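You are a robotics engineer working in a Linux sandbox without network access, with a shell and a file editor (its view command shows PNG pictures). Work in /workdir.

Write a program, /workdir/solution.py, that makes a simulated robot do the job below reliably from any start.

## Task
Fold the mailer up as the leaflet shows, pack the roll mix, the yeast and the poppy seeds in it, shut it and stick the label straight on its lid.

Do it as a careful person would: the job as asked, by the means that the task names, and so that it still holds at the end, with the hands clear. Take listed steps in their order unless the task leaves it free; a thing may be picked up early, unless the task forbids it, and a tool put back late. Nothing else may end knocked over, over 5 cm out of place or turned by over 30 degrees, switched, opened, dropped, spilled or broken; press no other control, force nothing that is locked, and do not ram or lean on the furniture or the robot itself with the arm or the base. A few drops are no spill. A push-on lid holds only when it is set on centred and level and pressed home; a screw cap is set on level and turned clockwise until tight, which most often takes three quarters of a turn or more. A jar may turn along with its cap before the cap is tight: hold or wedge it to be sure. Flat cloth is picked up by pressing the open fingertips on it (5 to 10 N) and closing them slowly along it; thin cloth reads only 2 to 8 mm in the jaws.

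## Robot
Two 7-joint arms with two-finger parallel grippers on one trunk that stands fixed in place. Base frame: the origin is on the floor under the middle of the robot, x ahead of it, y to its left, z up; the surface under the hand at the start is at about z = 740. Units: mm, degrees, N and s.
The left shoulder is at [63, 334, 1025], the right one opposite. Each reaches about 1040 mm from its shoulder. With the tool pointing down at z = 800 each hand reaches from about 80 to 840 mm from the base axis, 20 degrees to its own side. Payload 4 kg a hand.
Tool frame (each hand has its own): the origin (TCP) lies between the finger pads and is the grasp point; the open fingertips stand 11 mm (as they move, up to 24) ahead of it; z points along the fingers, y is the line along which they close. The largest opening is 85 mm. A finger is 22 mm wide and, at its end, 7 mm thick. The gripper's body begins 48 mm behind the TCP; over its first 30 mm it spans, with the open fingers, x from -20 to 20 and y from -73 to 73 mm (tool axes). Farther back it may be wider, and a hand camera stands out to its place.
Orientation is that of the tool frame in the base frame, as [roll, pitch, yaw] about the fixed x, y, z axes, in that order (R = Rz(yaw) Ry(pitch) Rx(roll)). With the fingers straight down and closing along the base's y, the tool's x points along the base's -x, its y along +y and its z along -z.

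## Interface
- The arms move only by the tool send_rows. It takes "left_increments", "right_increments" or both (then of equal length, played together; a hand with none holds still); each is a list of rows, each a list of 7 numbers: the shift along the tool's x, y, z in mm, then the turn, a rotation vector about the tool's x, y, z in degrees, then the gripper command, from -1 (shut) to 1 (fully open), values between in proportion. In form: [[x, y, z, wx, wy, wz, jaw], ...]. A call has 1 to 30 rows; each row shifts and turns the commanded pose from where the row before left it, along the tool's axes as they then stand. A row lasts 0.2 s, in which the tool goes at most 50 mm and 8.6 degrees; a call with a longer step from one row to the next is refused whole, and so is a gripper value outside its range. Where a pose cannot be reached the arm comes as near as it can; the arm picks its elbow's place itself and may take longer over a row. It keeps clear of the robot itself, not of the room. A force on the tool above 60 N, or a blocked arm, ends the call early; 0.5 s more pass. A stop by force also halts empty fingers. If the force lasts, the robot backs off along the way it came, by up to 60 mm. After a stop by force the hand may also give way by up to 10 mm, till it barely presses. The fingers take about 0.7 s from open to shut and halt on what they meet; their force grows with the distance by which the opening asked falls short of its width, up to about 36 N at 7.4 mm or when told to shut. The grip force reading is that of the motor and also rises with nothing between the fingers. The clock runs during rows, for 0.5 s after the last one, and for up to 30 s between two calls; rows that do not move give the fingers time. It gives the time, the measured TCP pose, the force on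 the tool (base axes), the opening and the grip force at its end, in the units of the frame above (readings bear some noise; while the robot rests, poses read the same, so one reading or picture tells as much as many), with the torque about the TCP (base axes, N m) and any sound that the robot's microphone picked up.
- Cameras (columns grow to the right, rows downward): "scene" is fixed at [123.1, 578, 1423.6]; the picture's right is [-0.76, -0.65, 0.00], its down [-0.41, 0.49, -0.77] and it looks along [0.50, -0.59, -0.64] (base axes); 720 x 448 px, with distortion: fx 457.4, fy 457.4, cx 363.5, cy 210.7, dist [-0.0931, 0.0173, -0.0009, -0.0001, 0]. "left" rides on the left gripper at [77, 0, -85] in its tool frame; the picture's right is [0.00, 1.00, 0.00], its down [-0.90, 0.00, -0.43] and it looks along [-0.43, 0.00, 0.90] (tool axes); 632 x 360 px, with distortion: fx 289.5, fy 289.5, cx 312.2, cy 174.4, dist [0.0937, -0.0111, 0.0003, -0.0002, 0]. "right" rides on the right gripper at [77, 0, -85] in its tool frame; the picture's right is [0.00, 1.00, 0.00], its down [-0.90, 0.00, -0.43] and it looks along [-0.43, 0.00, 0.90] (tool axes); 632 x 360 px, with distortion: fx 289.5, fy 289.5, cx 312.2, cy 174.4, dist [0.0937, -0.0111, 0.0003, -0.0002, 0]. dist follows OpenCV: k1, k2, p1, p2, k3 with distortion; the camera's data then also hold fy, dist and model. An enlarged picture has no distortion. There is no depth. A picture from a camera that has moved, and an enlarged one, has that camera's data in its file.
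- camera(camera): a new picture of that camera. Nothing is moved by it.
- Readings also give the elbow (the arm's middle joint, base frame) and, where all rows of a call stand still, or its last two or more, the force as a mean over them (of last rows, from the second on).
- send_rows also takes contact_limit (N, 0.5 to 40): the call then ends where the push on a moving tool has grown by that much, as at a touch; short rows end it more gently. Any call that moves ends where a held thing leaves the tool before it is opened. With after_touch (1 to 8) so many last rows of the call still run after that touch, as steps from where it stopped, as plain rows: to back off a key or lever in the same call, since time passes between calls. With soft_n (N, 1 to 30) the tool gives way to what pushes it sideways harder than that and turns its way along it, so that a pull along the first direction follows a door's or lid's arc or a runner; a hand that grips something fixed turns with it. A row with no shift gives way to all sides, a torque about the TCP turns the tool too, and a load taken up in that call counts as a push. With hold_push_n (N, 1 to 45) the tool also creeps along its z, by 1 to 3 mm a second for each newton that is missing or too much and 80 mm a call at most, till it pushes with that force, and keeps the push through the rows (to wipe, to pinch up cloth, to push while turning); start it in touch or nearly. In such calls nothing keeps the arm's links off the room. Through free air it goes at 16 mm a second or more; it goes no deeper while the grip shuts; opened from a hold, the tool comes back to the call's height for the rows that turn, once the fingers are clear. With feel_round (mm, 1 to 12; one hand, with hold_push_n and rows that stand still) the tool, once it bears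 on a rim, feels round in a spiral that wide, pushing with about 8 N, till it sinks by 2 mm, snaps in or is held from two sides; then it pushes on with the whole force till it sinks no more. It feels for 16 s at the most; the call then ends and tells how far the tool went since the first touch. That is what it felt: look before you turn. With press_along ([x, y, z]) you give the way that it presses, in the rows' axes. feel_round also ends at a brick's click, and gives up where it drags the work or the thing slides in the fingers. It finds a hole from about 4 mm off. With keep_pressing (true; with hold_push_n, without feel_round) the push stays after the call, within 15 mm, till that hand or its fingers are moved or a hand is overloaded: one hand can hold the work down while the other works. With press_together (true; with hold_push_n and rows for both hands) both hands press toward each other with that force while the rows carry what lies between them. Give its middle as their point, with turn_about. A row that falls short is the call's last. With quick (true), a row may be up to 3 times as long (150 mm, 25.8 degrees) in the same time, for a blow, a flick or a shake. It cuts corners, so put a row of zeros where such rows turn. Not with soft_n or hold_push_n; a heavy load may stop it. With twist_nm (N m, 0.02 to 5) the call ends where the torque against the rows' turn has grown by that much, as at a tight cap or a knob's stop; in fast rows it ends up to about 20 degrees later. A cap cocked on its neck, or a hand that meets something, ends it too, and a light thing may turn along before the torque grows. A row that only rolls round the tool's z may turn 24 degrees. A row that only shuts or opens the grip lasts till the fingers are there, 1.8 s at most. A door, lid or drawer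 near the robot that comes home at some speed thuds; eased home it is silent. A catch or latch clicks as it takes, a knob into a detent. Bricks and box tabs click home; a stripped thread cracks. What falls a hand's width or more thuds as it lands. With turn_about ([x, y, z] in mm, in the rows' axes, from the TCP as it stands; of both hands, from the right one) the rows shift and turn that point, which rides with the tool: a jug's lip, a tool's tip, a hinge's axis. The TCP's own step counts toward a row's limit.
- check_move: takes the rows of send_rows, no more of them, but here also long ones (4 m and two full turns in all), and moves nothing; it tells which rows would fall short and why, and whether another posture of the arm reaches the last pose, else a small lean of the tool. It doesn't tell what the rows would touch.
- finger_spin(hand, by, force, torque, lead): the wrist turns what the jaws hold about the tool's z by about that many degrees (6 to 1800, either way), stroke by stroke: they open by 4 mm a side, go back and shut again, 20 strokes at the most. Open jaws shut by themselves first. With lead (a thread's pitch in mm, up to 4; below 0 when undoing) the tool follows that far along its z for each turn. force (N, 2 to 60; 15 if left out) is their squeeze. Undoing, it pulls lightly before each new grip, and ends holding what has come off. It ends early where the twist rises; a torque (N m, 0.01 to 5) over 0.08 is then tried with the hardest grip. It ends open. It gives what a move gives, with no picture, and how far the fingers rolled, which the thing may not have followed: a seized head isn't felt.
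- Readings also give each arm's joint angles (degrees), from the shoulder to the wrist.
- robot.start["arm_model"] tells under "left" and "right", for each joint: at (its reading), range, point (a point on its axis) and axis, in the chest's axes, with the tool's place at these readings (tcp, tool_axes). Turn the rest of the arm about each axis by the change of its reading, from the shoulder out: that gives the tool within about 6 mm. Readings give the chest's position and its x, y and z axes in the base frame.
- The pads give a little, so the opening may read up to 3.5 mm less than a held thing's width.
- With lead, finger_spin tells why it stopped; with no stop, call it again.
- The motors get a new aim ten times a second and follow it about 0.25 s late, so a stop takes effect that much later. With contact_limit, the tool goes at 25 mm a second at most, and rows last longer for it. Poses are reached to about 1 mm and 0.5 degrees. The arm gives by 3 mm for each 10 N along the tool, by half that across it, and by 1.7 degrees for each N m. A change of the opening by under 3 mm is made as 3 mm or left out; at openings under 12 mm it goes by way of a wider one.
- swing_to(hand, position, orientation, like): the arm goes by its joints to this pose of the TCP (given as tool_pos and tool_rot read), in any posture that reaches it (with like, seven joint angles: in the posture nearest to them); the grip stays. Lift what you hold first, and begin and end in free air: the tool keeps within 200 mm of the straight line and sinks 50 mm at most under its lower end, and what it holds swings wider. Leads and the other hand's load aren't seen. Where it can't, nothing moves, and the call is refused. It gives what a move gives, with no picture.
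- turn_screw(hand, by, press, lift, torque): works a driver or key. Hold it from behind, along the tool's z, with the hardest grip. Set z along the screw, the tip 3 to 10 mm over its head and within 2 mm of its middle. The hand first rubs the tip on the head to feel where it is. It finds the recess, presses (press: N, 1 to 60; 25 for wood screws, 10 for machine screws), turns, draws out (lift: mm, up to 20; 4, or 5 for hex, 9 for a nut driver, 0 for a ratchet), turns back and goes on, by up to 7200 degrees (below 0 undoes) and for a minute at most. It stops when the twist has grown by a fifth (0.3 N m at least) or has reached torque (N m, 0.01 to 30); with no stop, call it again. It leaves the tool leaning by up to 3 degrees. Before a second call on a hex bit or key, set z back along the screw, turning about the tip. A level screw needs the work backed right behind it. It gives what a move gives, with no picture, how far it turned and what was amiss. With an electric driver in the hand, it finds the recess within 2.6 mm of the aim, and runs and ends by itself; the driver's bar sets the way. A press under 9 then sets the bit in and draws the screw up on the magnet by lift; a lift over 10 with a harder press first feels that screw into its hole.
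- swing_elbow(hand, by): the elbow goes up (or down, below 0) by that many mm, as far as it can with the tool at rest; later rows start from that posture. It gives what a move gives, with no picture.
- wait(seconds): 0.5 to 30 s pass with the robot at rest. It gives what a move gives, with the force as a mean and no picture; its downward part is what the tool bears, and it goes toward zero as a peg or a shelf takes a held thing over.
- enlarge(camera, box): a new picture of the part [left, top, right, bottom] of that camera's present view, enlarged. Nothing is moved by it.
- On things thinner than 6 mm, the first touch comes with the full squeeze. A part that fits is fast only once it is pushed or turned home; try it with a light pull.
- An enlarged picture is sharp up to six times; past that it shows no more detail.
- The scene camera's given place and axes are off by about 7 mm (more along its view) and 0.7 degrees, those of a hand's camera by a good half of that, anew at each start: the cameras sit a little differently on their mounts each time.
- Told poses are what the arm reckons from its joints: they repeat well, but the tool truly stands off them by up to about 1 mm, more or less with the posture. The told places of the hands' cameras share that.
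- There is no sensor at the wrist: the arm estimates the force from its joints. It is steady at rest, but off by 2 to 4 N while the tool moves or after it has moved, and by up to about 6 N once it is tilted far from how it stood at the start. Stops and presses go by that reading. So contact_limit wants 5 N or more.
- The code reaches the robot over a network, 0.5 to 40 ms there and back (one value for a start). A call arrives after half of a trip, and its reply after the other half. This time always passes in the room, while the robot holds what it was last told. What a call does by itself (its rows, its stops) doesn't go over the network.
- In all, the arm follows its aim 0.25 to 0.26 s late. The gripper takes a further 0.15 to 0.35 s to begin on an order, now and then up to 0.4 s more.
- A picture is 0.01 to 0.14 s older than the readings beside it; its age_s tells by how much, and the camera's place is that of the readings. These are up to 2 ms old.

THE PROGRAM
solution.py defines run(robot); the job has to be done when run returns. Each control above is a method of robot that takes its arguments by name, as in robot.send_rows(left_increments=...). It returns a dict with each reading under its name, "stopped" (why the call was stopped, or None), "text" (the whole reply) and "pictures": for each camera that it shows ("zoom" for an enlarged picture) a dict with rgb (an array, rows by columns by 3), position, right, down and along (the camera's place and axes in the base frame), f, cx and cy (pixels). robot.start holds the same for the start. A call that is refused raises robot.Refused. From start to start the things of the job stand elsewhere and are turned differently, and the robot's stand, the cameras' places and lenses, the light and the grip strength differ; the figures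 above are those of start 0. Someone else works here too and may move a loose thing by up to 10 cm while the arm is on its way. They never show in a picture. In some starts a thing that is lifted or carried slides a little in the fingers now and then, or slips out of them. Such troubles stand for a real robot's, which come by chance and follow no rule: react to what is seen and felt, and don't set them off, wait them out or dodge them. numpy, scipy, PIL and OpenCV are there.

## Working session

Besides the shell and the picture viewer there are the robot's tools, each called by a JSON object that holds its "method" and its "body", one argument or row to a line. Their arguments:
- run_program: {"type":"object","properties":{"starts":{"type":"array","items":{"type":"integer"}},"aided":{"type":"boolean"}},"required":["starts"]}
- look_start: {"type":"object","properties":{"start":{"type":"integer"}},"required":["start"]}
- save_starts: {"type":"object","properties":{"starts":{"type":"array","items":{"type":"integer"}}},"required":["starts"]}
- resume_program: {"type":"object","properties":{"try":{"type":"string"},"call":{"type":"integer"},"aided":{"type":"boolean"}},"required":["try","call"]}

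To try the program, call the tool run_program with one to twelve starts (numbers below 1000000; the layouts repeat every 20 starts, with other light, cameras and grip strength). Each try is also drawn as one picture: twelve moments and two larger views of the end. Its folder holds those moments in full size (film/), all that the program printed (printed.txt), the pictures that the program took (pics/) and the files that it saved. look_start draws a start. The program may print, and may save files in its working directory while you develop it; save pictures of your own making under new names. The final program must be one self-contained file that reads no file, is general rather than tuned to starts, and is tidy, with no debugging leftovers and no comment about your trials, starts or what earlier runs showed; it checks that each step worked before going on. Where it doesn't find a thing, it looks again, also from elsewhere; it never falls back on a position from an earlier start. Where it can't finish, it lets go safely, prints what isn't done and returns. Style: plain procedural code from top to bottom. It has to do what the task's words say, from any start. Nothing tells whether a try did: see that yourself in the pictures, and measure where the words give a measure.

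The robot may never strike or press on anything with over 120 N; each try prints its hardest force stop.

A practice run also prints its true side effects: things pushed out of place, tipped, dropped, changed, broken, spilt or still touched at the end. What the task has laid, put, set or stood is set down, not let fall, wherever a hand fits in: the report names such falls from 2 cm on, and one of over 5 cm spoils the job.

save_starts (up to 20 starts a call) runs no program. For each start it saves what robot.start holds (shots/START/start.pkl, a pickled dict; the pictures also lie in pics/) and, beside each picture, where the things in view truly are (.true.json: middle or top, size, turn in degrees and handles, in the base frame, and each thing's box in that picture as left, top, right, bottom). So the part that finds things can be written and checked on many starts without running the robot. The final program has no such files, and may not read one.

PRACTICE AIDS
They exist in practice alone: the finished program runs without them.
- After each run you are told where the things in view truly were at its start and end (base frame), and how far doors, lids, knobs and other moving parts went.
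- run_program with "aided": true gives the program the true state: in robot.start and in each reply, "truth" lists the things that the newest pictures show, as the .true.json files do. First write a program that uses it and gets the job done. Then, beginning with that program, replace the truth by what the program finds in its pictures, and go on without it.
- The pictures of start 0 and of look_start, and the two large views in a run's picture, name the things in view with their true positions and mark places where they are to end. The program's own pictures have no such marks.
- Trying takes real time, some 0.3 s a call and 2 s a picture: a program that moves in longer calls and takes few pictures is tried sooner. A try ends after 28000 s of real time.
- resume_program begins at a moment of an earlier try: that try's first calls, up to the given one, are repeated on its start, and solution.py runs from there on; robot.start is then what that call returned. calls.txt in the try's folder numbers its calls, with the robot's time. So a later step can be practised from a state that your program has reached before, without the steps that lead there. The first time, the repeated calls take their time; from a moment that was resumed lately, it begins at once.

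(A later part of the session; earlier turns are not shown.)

```bash
cd /workdir; cat dev/place.py dev/fold.py
```

```text
# ---------------------------------------------------------------- making room

def zone(*rectangles):
    return np.array([slab(rectangle(*sides), 0, 1) for sides in rectangles])


# The room that the hands need round the mailer: free of fixtures, free of packs, and free for lifting the left side.
HAND_ROOM = zone((0, 272, -65, 65), (0, 250, -170, 170), (-100, 195, 0, 285))
FOLD_ROOM = zone((-235, 235, -75, 75), (-190, 190, -145, 145), (-150, 150, 0, 295))
SIDE_ROOM = zone((-262, 0, -80, 80), (-190, 190, -145, 145), (-150, 150, 0, 200))
# The cameras' first places: ahead, out to the hand's side, their heading and their lean.
SURVEY = ((520, 470, 90, -8), (600, 130, 0, -5), (520, -30, -90, 0))


def survey():
    """Look the table over from several sides."""
    pictures = []
    for s, places in ((1, SURVEY[:1]), (-1, SURVEY[::-1]), (1, SURVEY[1:])):
        for ahead, out, heading, lean in places:
            axes = turn(Z, -s * heading) @ stance(X, lean, 0)
            swing(s, (vec(ahead, -s * out, state['table'] + 450) - axes @ CAMERA, axes))
            pictures.append(photograph(s))
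    calibrate(pictures)
    bare = (top_view(pictures, 'wood')[0] > 0.45) | footprint(present_shape(), mailer_pose(), 12)
    for name in PACKS:
        state['packs'][name] = find_pack(name, pictures, clearance(~bare) < 50)
    bare = clearance(clearance(~(bare | packs_footprint(25))) < 9) > 9
    off_table = (bare[:, abs(GRID[1][0]) < 500].mean(1) < 0.55) & (GRID[0][:, 0] < state['origin'][0])
    state['edge'] = GRID[0][off_table, 0].max(initial=GRID[0].min()) + CELL / 2
    state['bare'] = bare | (GRID[0] < state['edge'] + 10)
    state['feeder'] = find_label(pictures)
    note('edge', state['edge'])  # DEV
    park(1)
    for name in PACKS:
        if state['packs'][name] is None:
            seek_pack(name)


def packs_footprint(margin, *but):
    return np.any([footprint(pack_shape(name), place, margin) for name, place in state['packs'].items()
                   if place is not None and name not in but] + [np.zeros(GRID[0].shape, bool)], 0)


def packs_within(area):
    return [name for name, place in state['packs'].items() if (footprint(pack_shape(name), place) & area).any()]


def left_side_place(place):
    """The left arm cannot press the left wall home close to its shoulder; the mailer may have to go to the right for that."""
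    return vec(place[0], min(place[1], 65 + 0.8 * (place[0] - 410)), place[2])


def folding_room(place):
    return footprint(FOLD_ROOM, place) | footprint(SIDE_ROOM, left_side_place(place))


def next_stroke(place, goal, pivot):
    """Where one stroke takes the blank. A large turn is made in parts, about a pivot that has room round it."""
    twist = wrap(goal[2] - place[2])
    if abs(twist) <= 45:
        return vec(*goal[:2], place[2] + twist)
    middle = place[:2] + 60 * turn(Z, place[2])[:2, 1]
    yaw = place[2] + 45 * np.sign(twist) * (np.linalg.norm(middle - pivot) < 25)
    return vec(*(pivot - 60 * turn(Z, yaw)[:2, 1]), yaw)


def slide_blank(target):
    """Slide and turn the flat blank under the fingertips of both hands."""
    start = mailer_pose()
    points = np.array([(u * k, v, 0) for u, v in ((150, 0), (115, 85), (115, -85), (95, 185), (0, 215), (0, -85)) for k in (1, -1)], float)
    ends = np.array([placed(points, place) for place in (start, target)])
    off_table = ends[..., 0].min(0) < max(state['edge'] + 30, 280)
    downs = {s: at(points[np.argmin(s * ends[..., 1].sum(0) + 1e4 * off_table)] + Z * 7,
                   turn(Z, -(start[2] + target[2]) / 2) @ stance(-Y * s)) for s in HANDS}
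    for s in HANDS:
        if state['aim'][s][1][:, 0] @ downs[s][1][:, 0] < 0.5 or state['jaw'][s]:
            turn_hand(s, 0, downs[s])
    move_both({s: [above(downs[s], 150)] for s in HANDS})
    if not look(1, -1) or np.linalg.norm(mailer_pose() - start) > 12:
        return
    move_both({s: [downs[s]] for s in HANDS})
    press_down(11, 1, -1)
    held = {s: (to_mailer(state['aim'][s][0]), state['frame'].T @ state['aim'][s][1]) for s in HANDS}
    ways = {s: [] for s in HANDS}
    for k in np.linspace(0.14, 1.12, 8):
        set_mailer(*(start + (target - start) * [min(1.12, 1.5 * k), min(1.12, 1.5 * k), k]))
        for s in HANDS:
            ways[s].append((to_world(held[s][0]), state['frame'] @ held[s][1]))
    move_both(ways, step=12, angle=3)
    set_mailer(*target)
    rise(220, 1, -1)


def place_blank():
    """Bring the blank square in front of the robot, where the hands have room to fold it."""
    places = [vec(max(state['edge'] + 145, 410), y, -90) for y in range(-50, 201, 5)]
    goal = min(places, key=lambda place: 20 * (footprint(HAND_ROOM, place) > state['bare']).sum()
               + 60 * len(packs_within(folding_room(place))) + abs(place[1] - 20))
    room = np.minimum(clearance(state['bare']), 255) - 0.1 * np.hypot(GRID[0] - goal[0] - 60, GRID[1] - goal[1])
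    best = np.where(GRID[0] > max(state['edge'] + 170, 420), room, -np.inf).argmax()
    pivot = vec(GRID[0].flat[best], GRID[1].flat[best])
    note('goal', goal, 'pivot', pivot)  # DEV
    for _ in range(12):
        place, swept = mailer_pose(), folding_room(goal)
        if np.linalg.norm(place[:2] - goal[:2]) < 9 and abs(wrap(place[2] - goal[2])) < 3:
            return
        for _ in range(6):
            before, place = place, next_stroke(place, goal, pivot)
            for k in np.linspace(0.2, 1, 5):
                swept |= footprint(present_shape(), before + (place - before) * k, 6)
        for name in packs_within(swept):
            park(1)
            set_aside(name, swept)
        slide_blank(next_stroke(mailer_pose(), goal, pivot))
        if not look(1, -1):
            park(1)
            view(-1)
    raise Failed('the blank cannot be brought into place')


# ---------------------------------------------------------------- folding

# The ways of holding the mailer down: the place on the hand's side, the hand's lean outward, its opening and its force.
HOLDS = {'blank': ((35, 15, 0), 25, 0, 42), 'back wall': ((35, 100, 0), 25, 0, 40), 'strip': ((190, 0, 0), 8, 85, 40),
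         'floor': ((45, 0, 0), 15, 0, 40), 'rim': ((103.3, -16, 56.2), 20, 62, 30)}


def hold_pose(s, name):
    (u, v, z), lean, width, _ = HOLDS[name]
    return at([u * s, v, z + 6 + 11 * sin(lean)], stance(X * s, lean * s, 0), width)


def hold(s, name, newtons=None):
    """Hold the card down with the fingertips of one hand."""
    state['jaw'][s] = HOLDS[name][2]
    move(s, above(hold_pose(s, name), 130))
    check(move(s, hold_pose(s, name), contact_limit=12), 'something is in the way of the hand that is to hold the mailer')
    press_down(newtons or HOLDS[name][3], s)
    state['hold'] = (s, name)


def release():
    state['hold'] = None
    rise(190, 1, -1)


def take_hold(s, name, newtons=None):
    release()
    park(-s)
    prepare(s, HOLDS[name][2], hold_pose(s, name))
    hold(s, name, newtons)


def set_to_work(s, held_by, width, *poses):
    """Have the other hand hold the mailer, and bring this one over it, turned for the poses to come."""
    if state['hold'] != (-s, held_by):
        take_hold(-s, held_by)
    prepare(s, width, *poses)
    check(np.hypot(*(measured(-s)[0] - hold_pose(-s, held_by)[0])[:2]) < 18, 'the mailer has moved under the hand')


def lift_flap(s, hinge, inward, camera, length, preloads):
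    """Raise a flat flap by the friction of a pad on its edge, while the other hand holds the blank, and pinch it upright."""
    hinge, inward = np.asarray(hinge, float), np.asarray(inward, float)

    def pad(out, height, width=85):
        return at(hinge - inward * out + Z * height, stance(camera, *(-2.5 * inward[:2])), width, pad=inward)

    for preload in preloads:
        state['jaw'][s] = 85
        move(s, pad(length + 10, 90), pad(length + 10, 15))
        move(s, pad(length + 8, -1.5), step=8)
        move(s, pad(length - 4, -1.5), step=4)
        short = (state['aim'][s][0] - measured(s)[0]) @ state['frame'] @ inward - 4
        move_in_frame(-s, -inward * preload * 0.6, step=4)
        move(s, pad(length + short - preload, -1.5), step=4)
        note('preload', preload, f'short {short:.1f}', push(s))  # DEV
        move(s, *[pad(short + (length - preload) * cos(a), (length - preload * 0.6) * sin(a) - 1 + min(a / 5, 3))
                  for a in range(6, 67, 6)], step=8)
        log('flap')  # DEV
        move(s, pad(length + 14, 56), step=15)
        move_in_frame(-s, inward * preload * 0.6, step=4)
        state['jaw'][s] = 36
        move(s, pad(length + 14, 56, 36))
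        stay(0.4)
        move(s, *[pad(out, height, 36) for out, height in
                  ((length + 14, 14), (length - 10, 14), (length - 22, 22), (length - 35, 29), (10, 31))], step=10)
        state['jaw'][s] = 0
        stay(0.4)
        move(s, at(hinge + Z * 30, stance(camera)), step=4)
        stay(0.8)
        log(f'pinched {opening(s)}')  # DEV
        if opening(s) > 1.4:
            return
        rise(100, s)
        view(s)
    raise Failed('a flap does not come up')


def break_creases():
    """Lift the front wall; then, with the back wall held flat, tip the base up by it."""
    def tipped(angle):
        lean = angle / 3
        return at([-28, 59 - 118 * cos(angle) + 30 * sin(lean), 118 * sin(angle) + 30 * cos(lean)], stance(-X, 0, lean))

    set_to_work(-1, 'blank', 85, tipped(0))
    expect(12, {'front': angle_of('front')})
    lift_flap(-1, [-28, -59, 0], Y, -X, 57, (14, 15, 16))
    expect(12, {'front': 50, 'back': 25})
    rise(100, 1)
    hold(1, 'back wall')
    move(-1, *[tipped(a) for a in range(6, 61, 6)], step=14)
    stay(8)
    move(-1, *[tipped(a) for a in range(54, 29, -6)], step=14)
    rise(150, 1)
    move(-1, *[tipped(a) for a in range(24, -1, -6)], step=14)
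    hold(1, 'strip')
    set_jaw(-1, 30)
    rise(150, -1)
    view(-1)
    check(angle_of('back') > 12, 'the back wall still lies flat')


def press_over(s, pressing):
    """Press a wall far over and keep it there, making up for the arm's give, until its crease has set."""
    beyond = 0
    for angle in [140, 144, 148, 151, 154] + [155] * 6:
        position, axes = pressing(angle)
        onward = unit(pressing(angle + 1)[0] - position)
        move(s, (position + onward * beyond, axes), step=5)
        stay(0.4)
        beyond = np.clip(beyond + 0.8 * (position - measured(s)[0]) @ onward, 0, 16)
    log(f'over {beyond:.1f}')  # DEV


def check_wall(wall):
    expect(10, {wall: 90})
    expect(10, {f'{side} {wall} ear': -25 for side in HANDS.values()})
    view(-1)
    check(angle_of(wall) > 72, f'the {wall} wall springs back too far')


def fold_back_wall():
    def behind(angle, r=48, lean=10, u=-30):
        axes, normal = stance(Y, -lean, 0), vec(0, -sin(angle), cos(angle))
        x, y, z = axes.T @ normal
        gap = 1.5 + 11 * abs(x) + 7 * abs(y) + max(0, -z * 28)
        return at(vec(u, 59 + r * cos(angle), 1.5 + r * sin(angle)) - normal * gap, axes)

    def over():
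        return [behind(a, 188, 45, -62) for a in range(20, 131, 10)] + [behind(134, 140, 35, -62), behind(136, 90, 20, -45), behind(137)]

    set_to_work(-1, 'strip', 0, behind(20, 188, 45, -110), *over()[::2])
    expect(15, {'back': 70})
    move(-1, above(behind(20, 188, 45, -130), 130), behind(20, 188, 45, -110), *over(), step=25)
    press_over(-1, behind)
    move(-1, *over()[:4:-1], behind(70, 188, 45, -170), step=25)
    park(-1)
    check_wall('back')


def fold_front_wall():
    axes = stance(-X)

    def face(angle, r=44):
        return at([-28, -59 - r * cos(angle) - 1.5 * sin(angle), 1.5 + r * sin(angle) - 1.5 * cos(angle)], axes, lead=Y)

    set_to_work(-1, 'strip', 0, face(75), face(135))
    expect(15, {'front': 70})
    over = [at([-28, -105, 22], axes, lead=Y)] + [face(a) for a in range(75, 136, 15)]
    move(-1, at([-28, -130, 120], axes), at([-28, -130, 22], axes))
    move(-1, *over, step=12)
    press_over(-1, face)
    move(-1, *over[:0:-1], at([-28, -100, 44], axes), step=12)
    rise(150, -1)
    check_wall('front')


def fold_ears(s):
    """Wipe the two ears of one side round their creases, well past square, since they spring back."""
    def wiper(end, angle, clear=0):
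        dodge = np.interp(angle, [40, 100], [0, 1]) * (end > 0)
        axes = stance(vec(s * cos(60 * dodge), -sin(60 * dodge), 0), (30 - 10 * dodge) * s, np.interp(angle, [0, 50], [0, -14]) * (end > 0))
        along, outward = vec(s * cos(angle), -end * sin(angle), 0), vec(s * sin(angle), end * cos(angle), 0)
        x, y, _ = axes.T @ outward
        radius, height = np.interp(angle, [0, 60], [46, 42]), np.interp(angle, [60, 100], [30, 22])
        return at(vec(95 * s, 60 * end, height) + along * radius + outward * (1.5 + 11 * abs(x) + 8 * abs(y) + clear), axes)

    set_to_work(s, 'strip' if s < 0 else 'floor', 0, wiper(1, -45), wiper(1, 125), wiper(-1, 125))
    leaning = stance(X * s, 30 * s, 0)
    ears = {1: HANDS[s] + ' back ear', -1: HANDS[s] + ' front ear'}
    for end, ear in ears.items():
        expect(20, {ear: 70})
        move(s, at([165 * s, 6 + 119 * end, 160], leaning), at([125 * s, 6 + 119 * end, 30], leaning))
        move(s, *[wiper(end, a) for a in range(-35, 126, 10)], step=10)
        log('ear', HANDS[s])  # DEV
        stay(6)
        move(s, *[wiper(end, a) for a in range(120, 49, -10)], step=14)
        move(s, wiper(end, 40, 10), at([170 * s, 50 * end, 50], leaning), at([180 * s, 50 * end, 160], leaning))
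    view(s)
    check(min(angle_of(ear) for ear in ears.values()) > 30, 'an ear still sticks out')
    expect(0, {ear: 70 for ear in ears.values()})


def side_at(s, spread, outer, top, inner):
    expect(spread, {HANDS[s] + ' outer wall': outer, HANDS[s] + ' wall top': top, HANDS[s] + ' inner wall': inner})


def raise_side_wall(s):
    """Lift the side's outer strip, pinch it and draw the whole side upright by it."""
    expect(12, {HANDS[s] + ' inner wall': 0})
    lift_flap(s, [160 * s, 0, 0], -X * s, -Y, 58.3, (10, 13, 15))
    side_at(s, 12, 52, 10, 25)
    expect(6, {'front': 84, 'back': 84})
    move(s, *[at([s * (98 + 62 * cos(a)), 0, 30 + 59 * sin(a)], stance(-Y)) for a in range(12, 93, 10)], step=12)
    stay(5)
    set_jaw(s, 30)
    rise(160, s)
    view(s)
    check(angle_of(HANDS[s] + ' outer wall') > 25, 'a side still lies flat')
    state['clicks'] = 0


def nudge_walls(s):
    """Push the front wall and the lid upright, so that the ears stand low enough for the side to roll over them."""
    axes = stance(-Y)
    state['jaw'][s] = 0
    move(s, at([65 * s, -105, 160], axes), at([65 * s, -105, 45], axes))
    move(s, at([65 * s, -55, 45], axes, lead=Y), step=10)
    move(s, at([65 * s, -95, 45], axes), at([65 * s, -95, 120], axes), at([60 * s, -10, 255], axes),
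         at([55 * s, 140, 255], stance(-Y, 0, -12)), at([55 * s, 140, 200], axes))
    move(s, at([55 * s, 44, 200], axes, lead=-Y), step=15)
    move(s, at([55 * s, 100, 200], axes), at([55 * s, 100, 255], axes), at([150 * s, 0, 255], axes))
    log('nudged', HANDS[s])  # DEV


def roll_side_wall(s):
    """Roll the inner wall over with one finger while the other one comes down outside the outer wall."""
    axes = stance(-Y)
    state['jaw'][s] = 48
    move(s, at([175 * s, 0, 150], axes, 48, pad=X * s), at([175 * s, 0, 92], axes, 48, pad=X * s))
    move(s, *[at([u * s, 0, z], axes, 48, pad=X * s) for u, z in ((125, 96), (95, 96), (75, 88), (64, 76), (58, 64), (56, 54))], step=10)
    log('roll', HANDS[s])  # DEV
    for gap, height in ((42, 45), (34, 37), (24, 30), (14, 27)):
        state['jaw'][s] = gap
        move(s, at([102 * s, 0, height], axes, gap, pad=-X * s), step=3)
    log(f'gap {opening(s)}', HANDS[s])  # DEV


def click_side_wall(s):
    """Lean the hand along the wall, which the jaws guide, until its palm presses the wall's top and the tabs snap into their slots."""
    axes = stance(-Y, 0, -40)
    move(s, at([95 * s, 30, 22], axes), step=8, angle=6)
    free = force(s)
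    for gap in (9, 8, 9.5, 6.5):
        set_jaw(s, gap)
        for height in (15, 10, 6, 2, -2, -6):
            move(s, at([95 * s, 30, height], axes), step=2.5)
            if (force(s) - free)[2] > (26 if state['clicks'] >= 2 else 36):
                break
        log(f'down {gap} {height} {opening(s)}', HANDS[s])  # DEV
        if state['clicks'] >= 2:
            break
        state['jaw'][s] = 14
        move(s, at([95 * s, 30, 17], axes), step=5)
    state['jaw'][s] = 24
    move(s, at([95 * s, 30, 20], axes), step=5)
    move(s, at([95 * s, 0, 110], stance(-Y, 0, -20)))


def make_room_on_left():
    """Clear the left side's way of packs and draw the mailer to where the left arm can press that side home."""
    release()
    park(1)
    for name in PACKS:
        seek_pack(name)
    room = footprint(SIDE_ROOM, left_side_place(mailer_pose()))
    for name in packs_within(room):
        set_aside(name, room | footprint(present_shape(), mailer_pose(), 20))
    if mailer_pose()[1] > left_side_place(mailer_pose())[1] + 5:
        take_hold(1, 'floor', 12)
        way = left_side_place(mailer_pose()) - mailer_pose()
        shift(1, way * 1.12, step=10)
        set_mailer(*(mailer_pose() + way))
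        release()


def fold_side(s):
    side = HANDS[s]
    set_to_work(s, 'floor', 85, at([220 * s, 0, 0], stance(-Y)), at([98 * s, 0, 89], stance(-Y)), at([95 * s, 30, 12], stance(-Y, 0, -40)))
    if angle_of(side + ' outer wall') < 25:
        raise_side_wall(s)
    if s > 0:
        nudge_walls(s)
    side_at(s, 15, 70, 60, 80)
    expect(4, {'front': 89, 'back': 89})
    roll_side_wall(s)
    click_side_wall(s)
    if state['clicks'] < 2:
        view(s)
        check(angle_of(side + ' outer wall') > 82, 'the tabs of a side wall do not snap into their slots')
    side_at(s, 0, 90, 90, 90)
    expect(0, {side + ' front ear': 90, side + ' back ear': 90})
    log('up', HANDS[s])  # DEV
```

```bash
cd /workdir; cat dev/pack.py dev/shut.py
```

```text
# ---------------------------------------------------------------- packing

# Each pack's size, the width that the jaws close on, and where it is laid in the mailer.
PACKS = {'roll mix': ((100, 52, 32), 52, (-25, 2)), 'yeast': ((60, 40, 20), 60, (22, 26)), 'poppy seeds': ((60, 40, 20), 60, (22, -24))}
# The part of the floor that each may take up and still leave room for the next ones, the wings and the tuck flap.
BERTHS = {'roll mix': ((-85, -54), (13, 64)), 'yeast': ((-85, -1), (85, 64)), 'poppy seeds': ((-85, -54), (85, 64))}
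PITCH = 15


def pack_shape(name):
    return box_shape(*PACKS[name][0])


def find_pack(name, pictures, allowed=True):
    return find(pictures, name, pack_shape(name), range(-90, 90, 6), allowed)


def seek_pack(name):
    """Look for a pack where it last lay, then all over the table."""
    places = [state['packs'][name]] + [to_world([u, v, 0]) for u, v in ((-260, 0), (-260, 200), (-440, 200), (-440, 0), (0, 0))]
    for place in places:
        if place is not None:
            place = find_pack(name, [look_down(-1, place)], state['bare'] & (GRID[0] > state['edge']))
        if place is not None:
            state['packs'][name] = place
            return place
    raise Failed(f'the {name} is not found')


def pack_corners(name):
    """A pack's plan in the mailer's frame."""
    return (placed(pack_shape(name)[0], state['packs'][name]) - state['origin']) @ state['frame'][:, :2]


def in_tray(name):
    return np.all(abs(pack_corners(name).mean(0)) < [90, 58])


def in_berth(name):
    low, high = BERTHS[name]
    return np.all((pack_corners(name) > low) & (pack_corners(name) < high))


def pack_grip(name, middle, heading, lift=0):
    """The hand's pose on a pack that lies on the table, with its camera toward a heading."""
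    size, width, _ = PACKS[name]
    axes = turn(Z, heading) @ stance(X, PITCH, 0)
    return vec(*middle[:2], state['table'] + size[2] - 12 + lift) - axes @ spot(axes, width), axes


def packing_heading():
    return mailer_pose()[2] - 90


def grip_heading(name, place, route):
    """Of the headings at which the jaws fit a pack, the one that best suits the arm and keeps the camera clear."""
    size, width, _ = PACKS[name]
    home, shape = packing_heading(), present_shape()
    room = clearance(state['bare'] > footprint(shape[shape[..., 2].max(1) > 100], mailer_pose()))

    def worth(heading):
        camera = on_grid(vec(*place[:2], 0) + turn(Z, heading) @ vec(110, 0, 0))
        margin = best_swivel(-1, [pack_grip(name, place, heading)] + route(place, heading))[1]
        return min(margin, 12) + min(sample(room, camera[None, None])[0, 0], 45) / 4 - abs(heading - home) / 40

    return max(home + wrap(place[2] + 90 * (width == size[0]) - home, 180) + vec(-180, 0, 180), key=worth)


def free_place(name, taken):
    """The nearest place for a pack outside an area that has room round it."""
    place = state['packs'][name]
    room = clearance(state['bare'] > (taken | packs_footprint(15, name) | (GRID[0] < max(state['edge'], 250))))
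    worth = 10 * np.minimum(room, np.hypot(*PACKS[name][0][:2]) / 2 + 14) - np.hypot(GRID[0] - place[0], GRID[1] - place[1])
    best = (worth - 3 * np.maximum(np.hypot(GRID[0] - 60, GRID[1] - 330) - 580, 0)).argmax()
    return vec(GRID[0].flat[best], GRID[1].flat[best], place[2])


def draw_clear(name):
    """Draw a pack that the fingers cannot get round away from its neighbours, under a fingertip."""
    place, target = state['packs'][name], free_place(name, footprint(present_shape(), mailer_pose(), 35))
    axes = upright(state['aim'][-1][1])
    top = vec(*place[:2], state['table'] + PACKS[name][0][2]) - axes @ spot(axes), axes
    state['jaw'][-1] = 0
    move(-1, above(top, 120))
    move(-1, above(top, 3), contact_limit=8)
    press_down(8, -1)
    shift(-1, (target - place) * 1.1, step=8)
    state['packs'][name] = target


def reach_pack(name, route):
    """Bring the open fingers down round a pack; returns the hand's heading, or None if the pack is not between them."""
    place = state['packs'][name]
    heading = grip_heading(name, place, route)
    turn_hand(-1, PACKS[name][1] + (8 if in_tray(name) else 18), pack_grip(name, place, heading), *route(place, heading))
    move(-1, in_reach(-1, pack_grip(name, place, heading, 260)), in_reach(-1, pack_grip(name, place, heading, 75)))
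    closer = find_pack(name, [photograph(-1)], np.hypot(GRID[0] - place[0], GRID[1] - place[1]) < 20)
    if closer is None or abs(wrap(closer[2] - place[2], 180)) > 15:
        return None
    heading += wrap(closer[2] - place[2], 180)
    place = state['packs'][name] = closer
    if not move(-1, pack_grip(name, place, heading, 45), pack_grip(name, place, heading), contact_limit=8):
        if np.hypot(*(seek_pack(name) - place)[:2]) < 10 and not in_tray(name):
            draw_clear(name)
        return None
    picture, along = photograph(-1), turn(Z, heading)[:, 0]
    off = max(range(-48, 49, 3), key=lambda off: agreement([picture], name, placed(pack_shape(name), place + along * off)))
    note('between', off)  # DEV
    return heading if abs(off) <= 6 else None


def carry(name, *poses, **options):
    """Move with a pack in the fingers; if it slips out, note where, and return False."""
    if move(-1, *poses, carrying=True, **options) and opening(-1) > PACKS[name][1] - 1.8:
        return True
    where('lost', name, 'left', 'scene')  # DEV
    state['packs'][name] = vec(*measured(-1)[0][:2], 0)
    return False


def pick_up(name, route):
    """Pick a pack up and carry it along a route; returns whether it has arrived."""
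    heading = reach_pack(name, route)
    if heading is None:
        return False
    place = state['packs'][name]
    set_jaw(-1, PACKS[name][1] - 3)
    note('grip', name, round(heading), opening(-1), state['reply']['left_grip_force'])  # DEV
    return carry(name, pack_grip(name, place, heading, 10), step=5) and carry(name, *route(place, heading), step=30)


def set_down(name, lift):
    """Lower a pack that is so high over the floor until it stands, and let go of it; returns False if it meets something first."""
    start = state['aim'][-1]
    move(-1, above(start, -lift - 1), step=5, contact_limit=6, carrying=True)
    log('laid')  # DEV
    if opening(-1) > PACKS[name][1] - 1.8 and start[0][2] - measured(-1)[0][2] < lift - 14:
        return not carry(name, start, step=15)
    state['packs'][name] = vec(*(start[0] + start[1] @ spot(start[1], PACKS[name][1]))[:2], 0)
    set_jaw(-1, PACKS[name][1] + 6)
    return True


def set_aside(name, taken):
    """Move a pack to the nearest free place outside an area."""
    def route(place, heading):
        return [pack_grip(name, middle, heading, 40) for middle in (place, free_place(name, taken))]

    for _ in range(5):
        seek_pack(name)
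        if name not in packs_within(taken):
            return
        if pick_up(name, route):
            check(set_down(name, 40), f'the {name} cannot be set down')
    raise Failed(f'the {name} cannot be moved out of the way')


def watch_tray():
    """The right hand's camera keeps the tray in view while the left hand packs it."""
    move(1, (to_world([215, -20, 265]), upright(state['aim'][1][1])))
    if not look(1):
        view(1)
        move(1, (to_world([215, -20, 265]), state['aim'][1][1]))


def put_in(name):
    u, v = PACKS[name][2]

    def route(place, heading):
        """The hand turns well away from the lid's wing, or above the walls if the pack lies in or by the tray."""
        home, lies = packing_heading(), to_mailer(vec(*place[:2], 0))
        if lies[0] > -190 and lies[1] < 70:
            return [pack_grip(name, place, heading, 74), pack_grip(name, to_world([min(lies[0], u), v, 0]), home, 74)]
        aside, beside = to_world([min(lies[0], -290), lies[1], 0]), to_world([-290, v, 0])
        return [pack_grip(name, place, heading, 40)] + [
            pack_grip(name, aside + (beside - aside) * k, heading + (home - heading) * k, 40) for k in np.linspace(0, 1, 6)]

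    for _ in range(8):
        seek_pack(name)
        if in_berth(name):
            return
        if not pick_up(name, route):
            continue
        for _ in range(3):
            watch_tray()
            over = [to_world([min(max(tip(-1)[0], -190), u), v, 0]), to_world([u, v, 0])]
            if not carry(name, *[pack_grip(name, point, packing_heading(), 74) for point in over], step=30) or set_down(name, 71):
                break
        else:
            raise Failed(f'the {name} does not go down into the tray')
    raise Failed(f'the {name} cannot be put into the tray')


def push_roll_mix():
    """Slide the roll mix to the left, with the tray held, to make room for the small packs."""
    axes = stance(-Y, -8, -PITCH)
    for _ in range(3):
        if pack_corners('roll mix')[:, 0].max() < -21:
            return
        set_to_work(-1, 'rim', 0, at([22, 2, 16], axes))
        move(-1, at([22, 2, 160], axes), at([22, 2, 60], axes))
        check(move(-1, at([22, 2, 16], axes), contact_limit=8), 'there is no room for a finger beside the roll mix')
        move(-1, at([-13, 2, 16], axes), at([0, 2, 16], axes), step=10)
        release()
        state['packs']['roll mix'] = vec(*to_world([-52, 2, 0])[:2], 0)
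        watch_tray()
        seek_pack('roll mix')
    raise Failed('the roll mix does not slide aside')


def pack(name):
    release()
    park(-1)
    if state['aim'][1][1][:, 0] @ state['frame'][:, 0] < 0.9:
        turn_hand(1, 62, hold_pose(1, 'rim'))
    watch_tray()
    put_in(name)
    if name == 'roll mix':
        push_roll_mix()
    where('packed', name, 'left')  # DEV


# ---------------------------------------------------------------- shutting

def fold_wing(s):
    """Wipe a wing of the upright lid round its crease and squeeze it against the lid."""
    axes, wing = stance(X * s, 55 * s, 0), HANDS[s] + ' wing'

    def pad(u, v, z=112, width=42):
        return at([u * s, v, z], axes, width, pad=Y, lead=-X * s)

    set_to_work(s, 'rim', 42, pad(126, 78), pad(56, 33))
    expect(20, {wing: 95})
    move(s, pad(190, 78, 180), pad(160, 78))
    move(s, *[pad(87 + 40 * cos(a) + 1.5 * sin(a), 66 - 40 * sin(a) + 1.5 * cos(a)) for a in range(-15, 91, 15)], step=10)
    move(s, pad(75, 28), pad(64, 32.5), pad(56, 33), step=8)
    state['jaw'][s] = 13
    move(s, pad(56, 47.5, width=13), step=5)
    stay(8)
    log(f'squeezed {opening(s)}', HANDS[s])  # DEV
    set_jaw(s, 42)
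    move(s, pad(64, 32.5), pad(75, 28), pad(100, 26), pad(150, 26, 170), step=14)
    move(s, pad(170, 0, 220))
    view(s)
    check(angle_of(wing) > 55, f'the {wing} springs back too far')
    expect(0, {wing: 96})


def fold_tuck():
    """Pinch the tuck flap and bend it forward, but not so far that it loses its spring."""
    def pinch(angle, u=52):
        tuck, lid = angle * 7 / 8, -angle / 8
        return at([u, 59 - 114.7 * sin(lid) - 28 * sin(tuck), 59.7 + 114.7 * cos(lid) + 28 * cos(tuck)],
                  turn(X, tuck) @ stance(X, 78, 0))

    set_to_work(1, 'rim', 36, pinch(0, 130), pinch(0), pinch(72))
    first = np.clip(angle_of('tuck'), 0, 40)
    move(1, above(pinch(first, 160), 40), pinch(first, 130))
    move(1, pinch(first), step=20)
    set_jaw(1, 0)
    log(f'tuck pinched {opening(1)}')  # DEV
    check(opening(1) > 1.4, 'the tuck flap is not between the fingers')
    expect(12, {'tuck': 30})
    move(1, *[pinch(a) for a in np.linspace(first, 72, 10)[1:]], step=10)
    stay(6)
    check(opening(1) > 1.4, 'the tuck flap has slipped from the fingers')
    move(1, *[pinch(a) for a in range(64, 39, -8)], step=10)
    set_jaw(1, 24)
    move(1, pinch(40, 150), step=20)
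    expect(8, {'tuck': 39})
    expect(3, {'lid': 0})
    view(1)


def shut_lid():
    """One finger brings the lid down while the other one pushes the tuck flap in behind the front wall."""
    axes = stance(X, 0, -18)

    def on_lid(angle, out):
        return at([0, 59 - out * sin(angle) + 1.5 * cos(angle), 59.7 + out * cos(angle) + 1.5 * sin(angle)], axes, 76, pad=-Y)

    def front(v, z, width=76):
        return at([0, v, z], axes, width, pad=Y)

    set_to_work(1, 'rim', 76, on_lid(-14, 110), front(-74, 42))
    expect(15, {'lid': 70, 'tuck': 80})
    move(1, at([150, 60, 260], axes), above(on_lid(-14, 110), 90))
    move(1, on_lid(-14, 110), *[on_lid(a, np.interp(a, [0, 30, 72], [110, 100, 88])) for a in range(0, 73, 8)], step=14)
    log('lid down', 'right')  # DEV
    for v in (-98, -78, -68, -58, -48):
        move(1, front(v, 64.5), step=5)
    log(f'in{v}', 'right')  # DEV
    for width in (68, 60, 50):
        state['jaw'][1] = width
        move(1, front(-48, 64.5, width), step=2)
    log(f'w{width}', 'right')  # DEV
    move(1, front(-72, 64.5, 50), front(-74, 52, 50), step=5)
    move(1, front(-74, 42, 50), step=3)
    log('home', 'right')  # DEV
    stay(8)
    release()
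    expect(10, {'lid': 90, 'tuck': 90})
    park(-1)
    view(1)
    log('alone', 'right', snap=True)  # DEV
    check(angle_of('lid') > 76, 'the lid does not stay shut')
    expect(0, {'lid': 90, 'tuck': 90, 'left wing': 90, 'right wing': 90})
```

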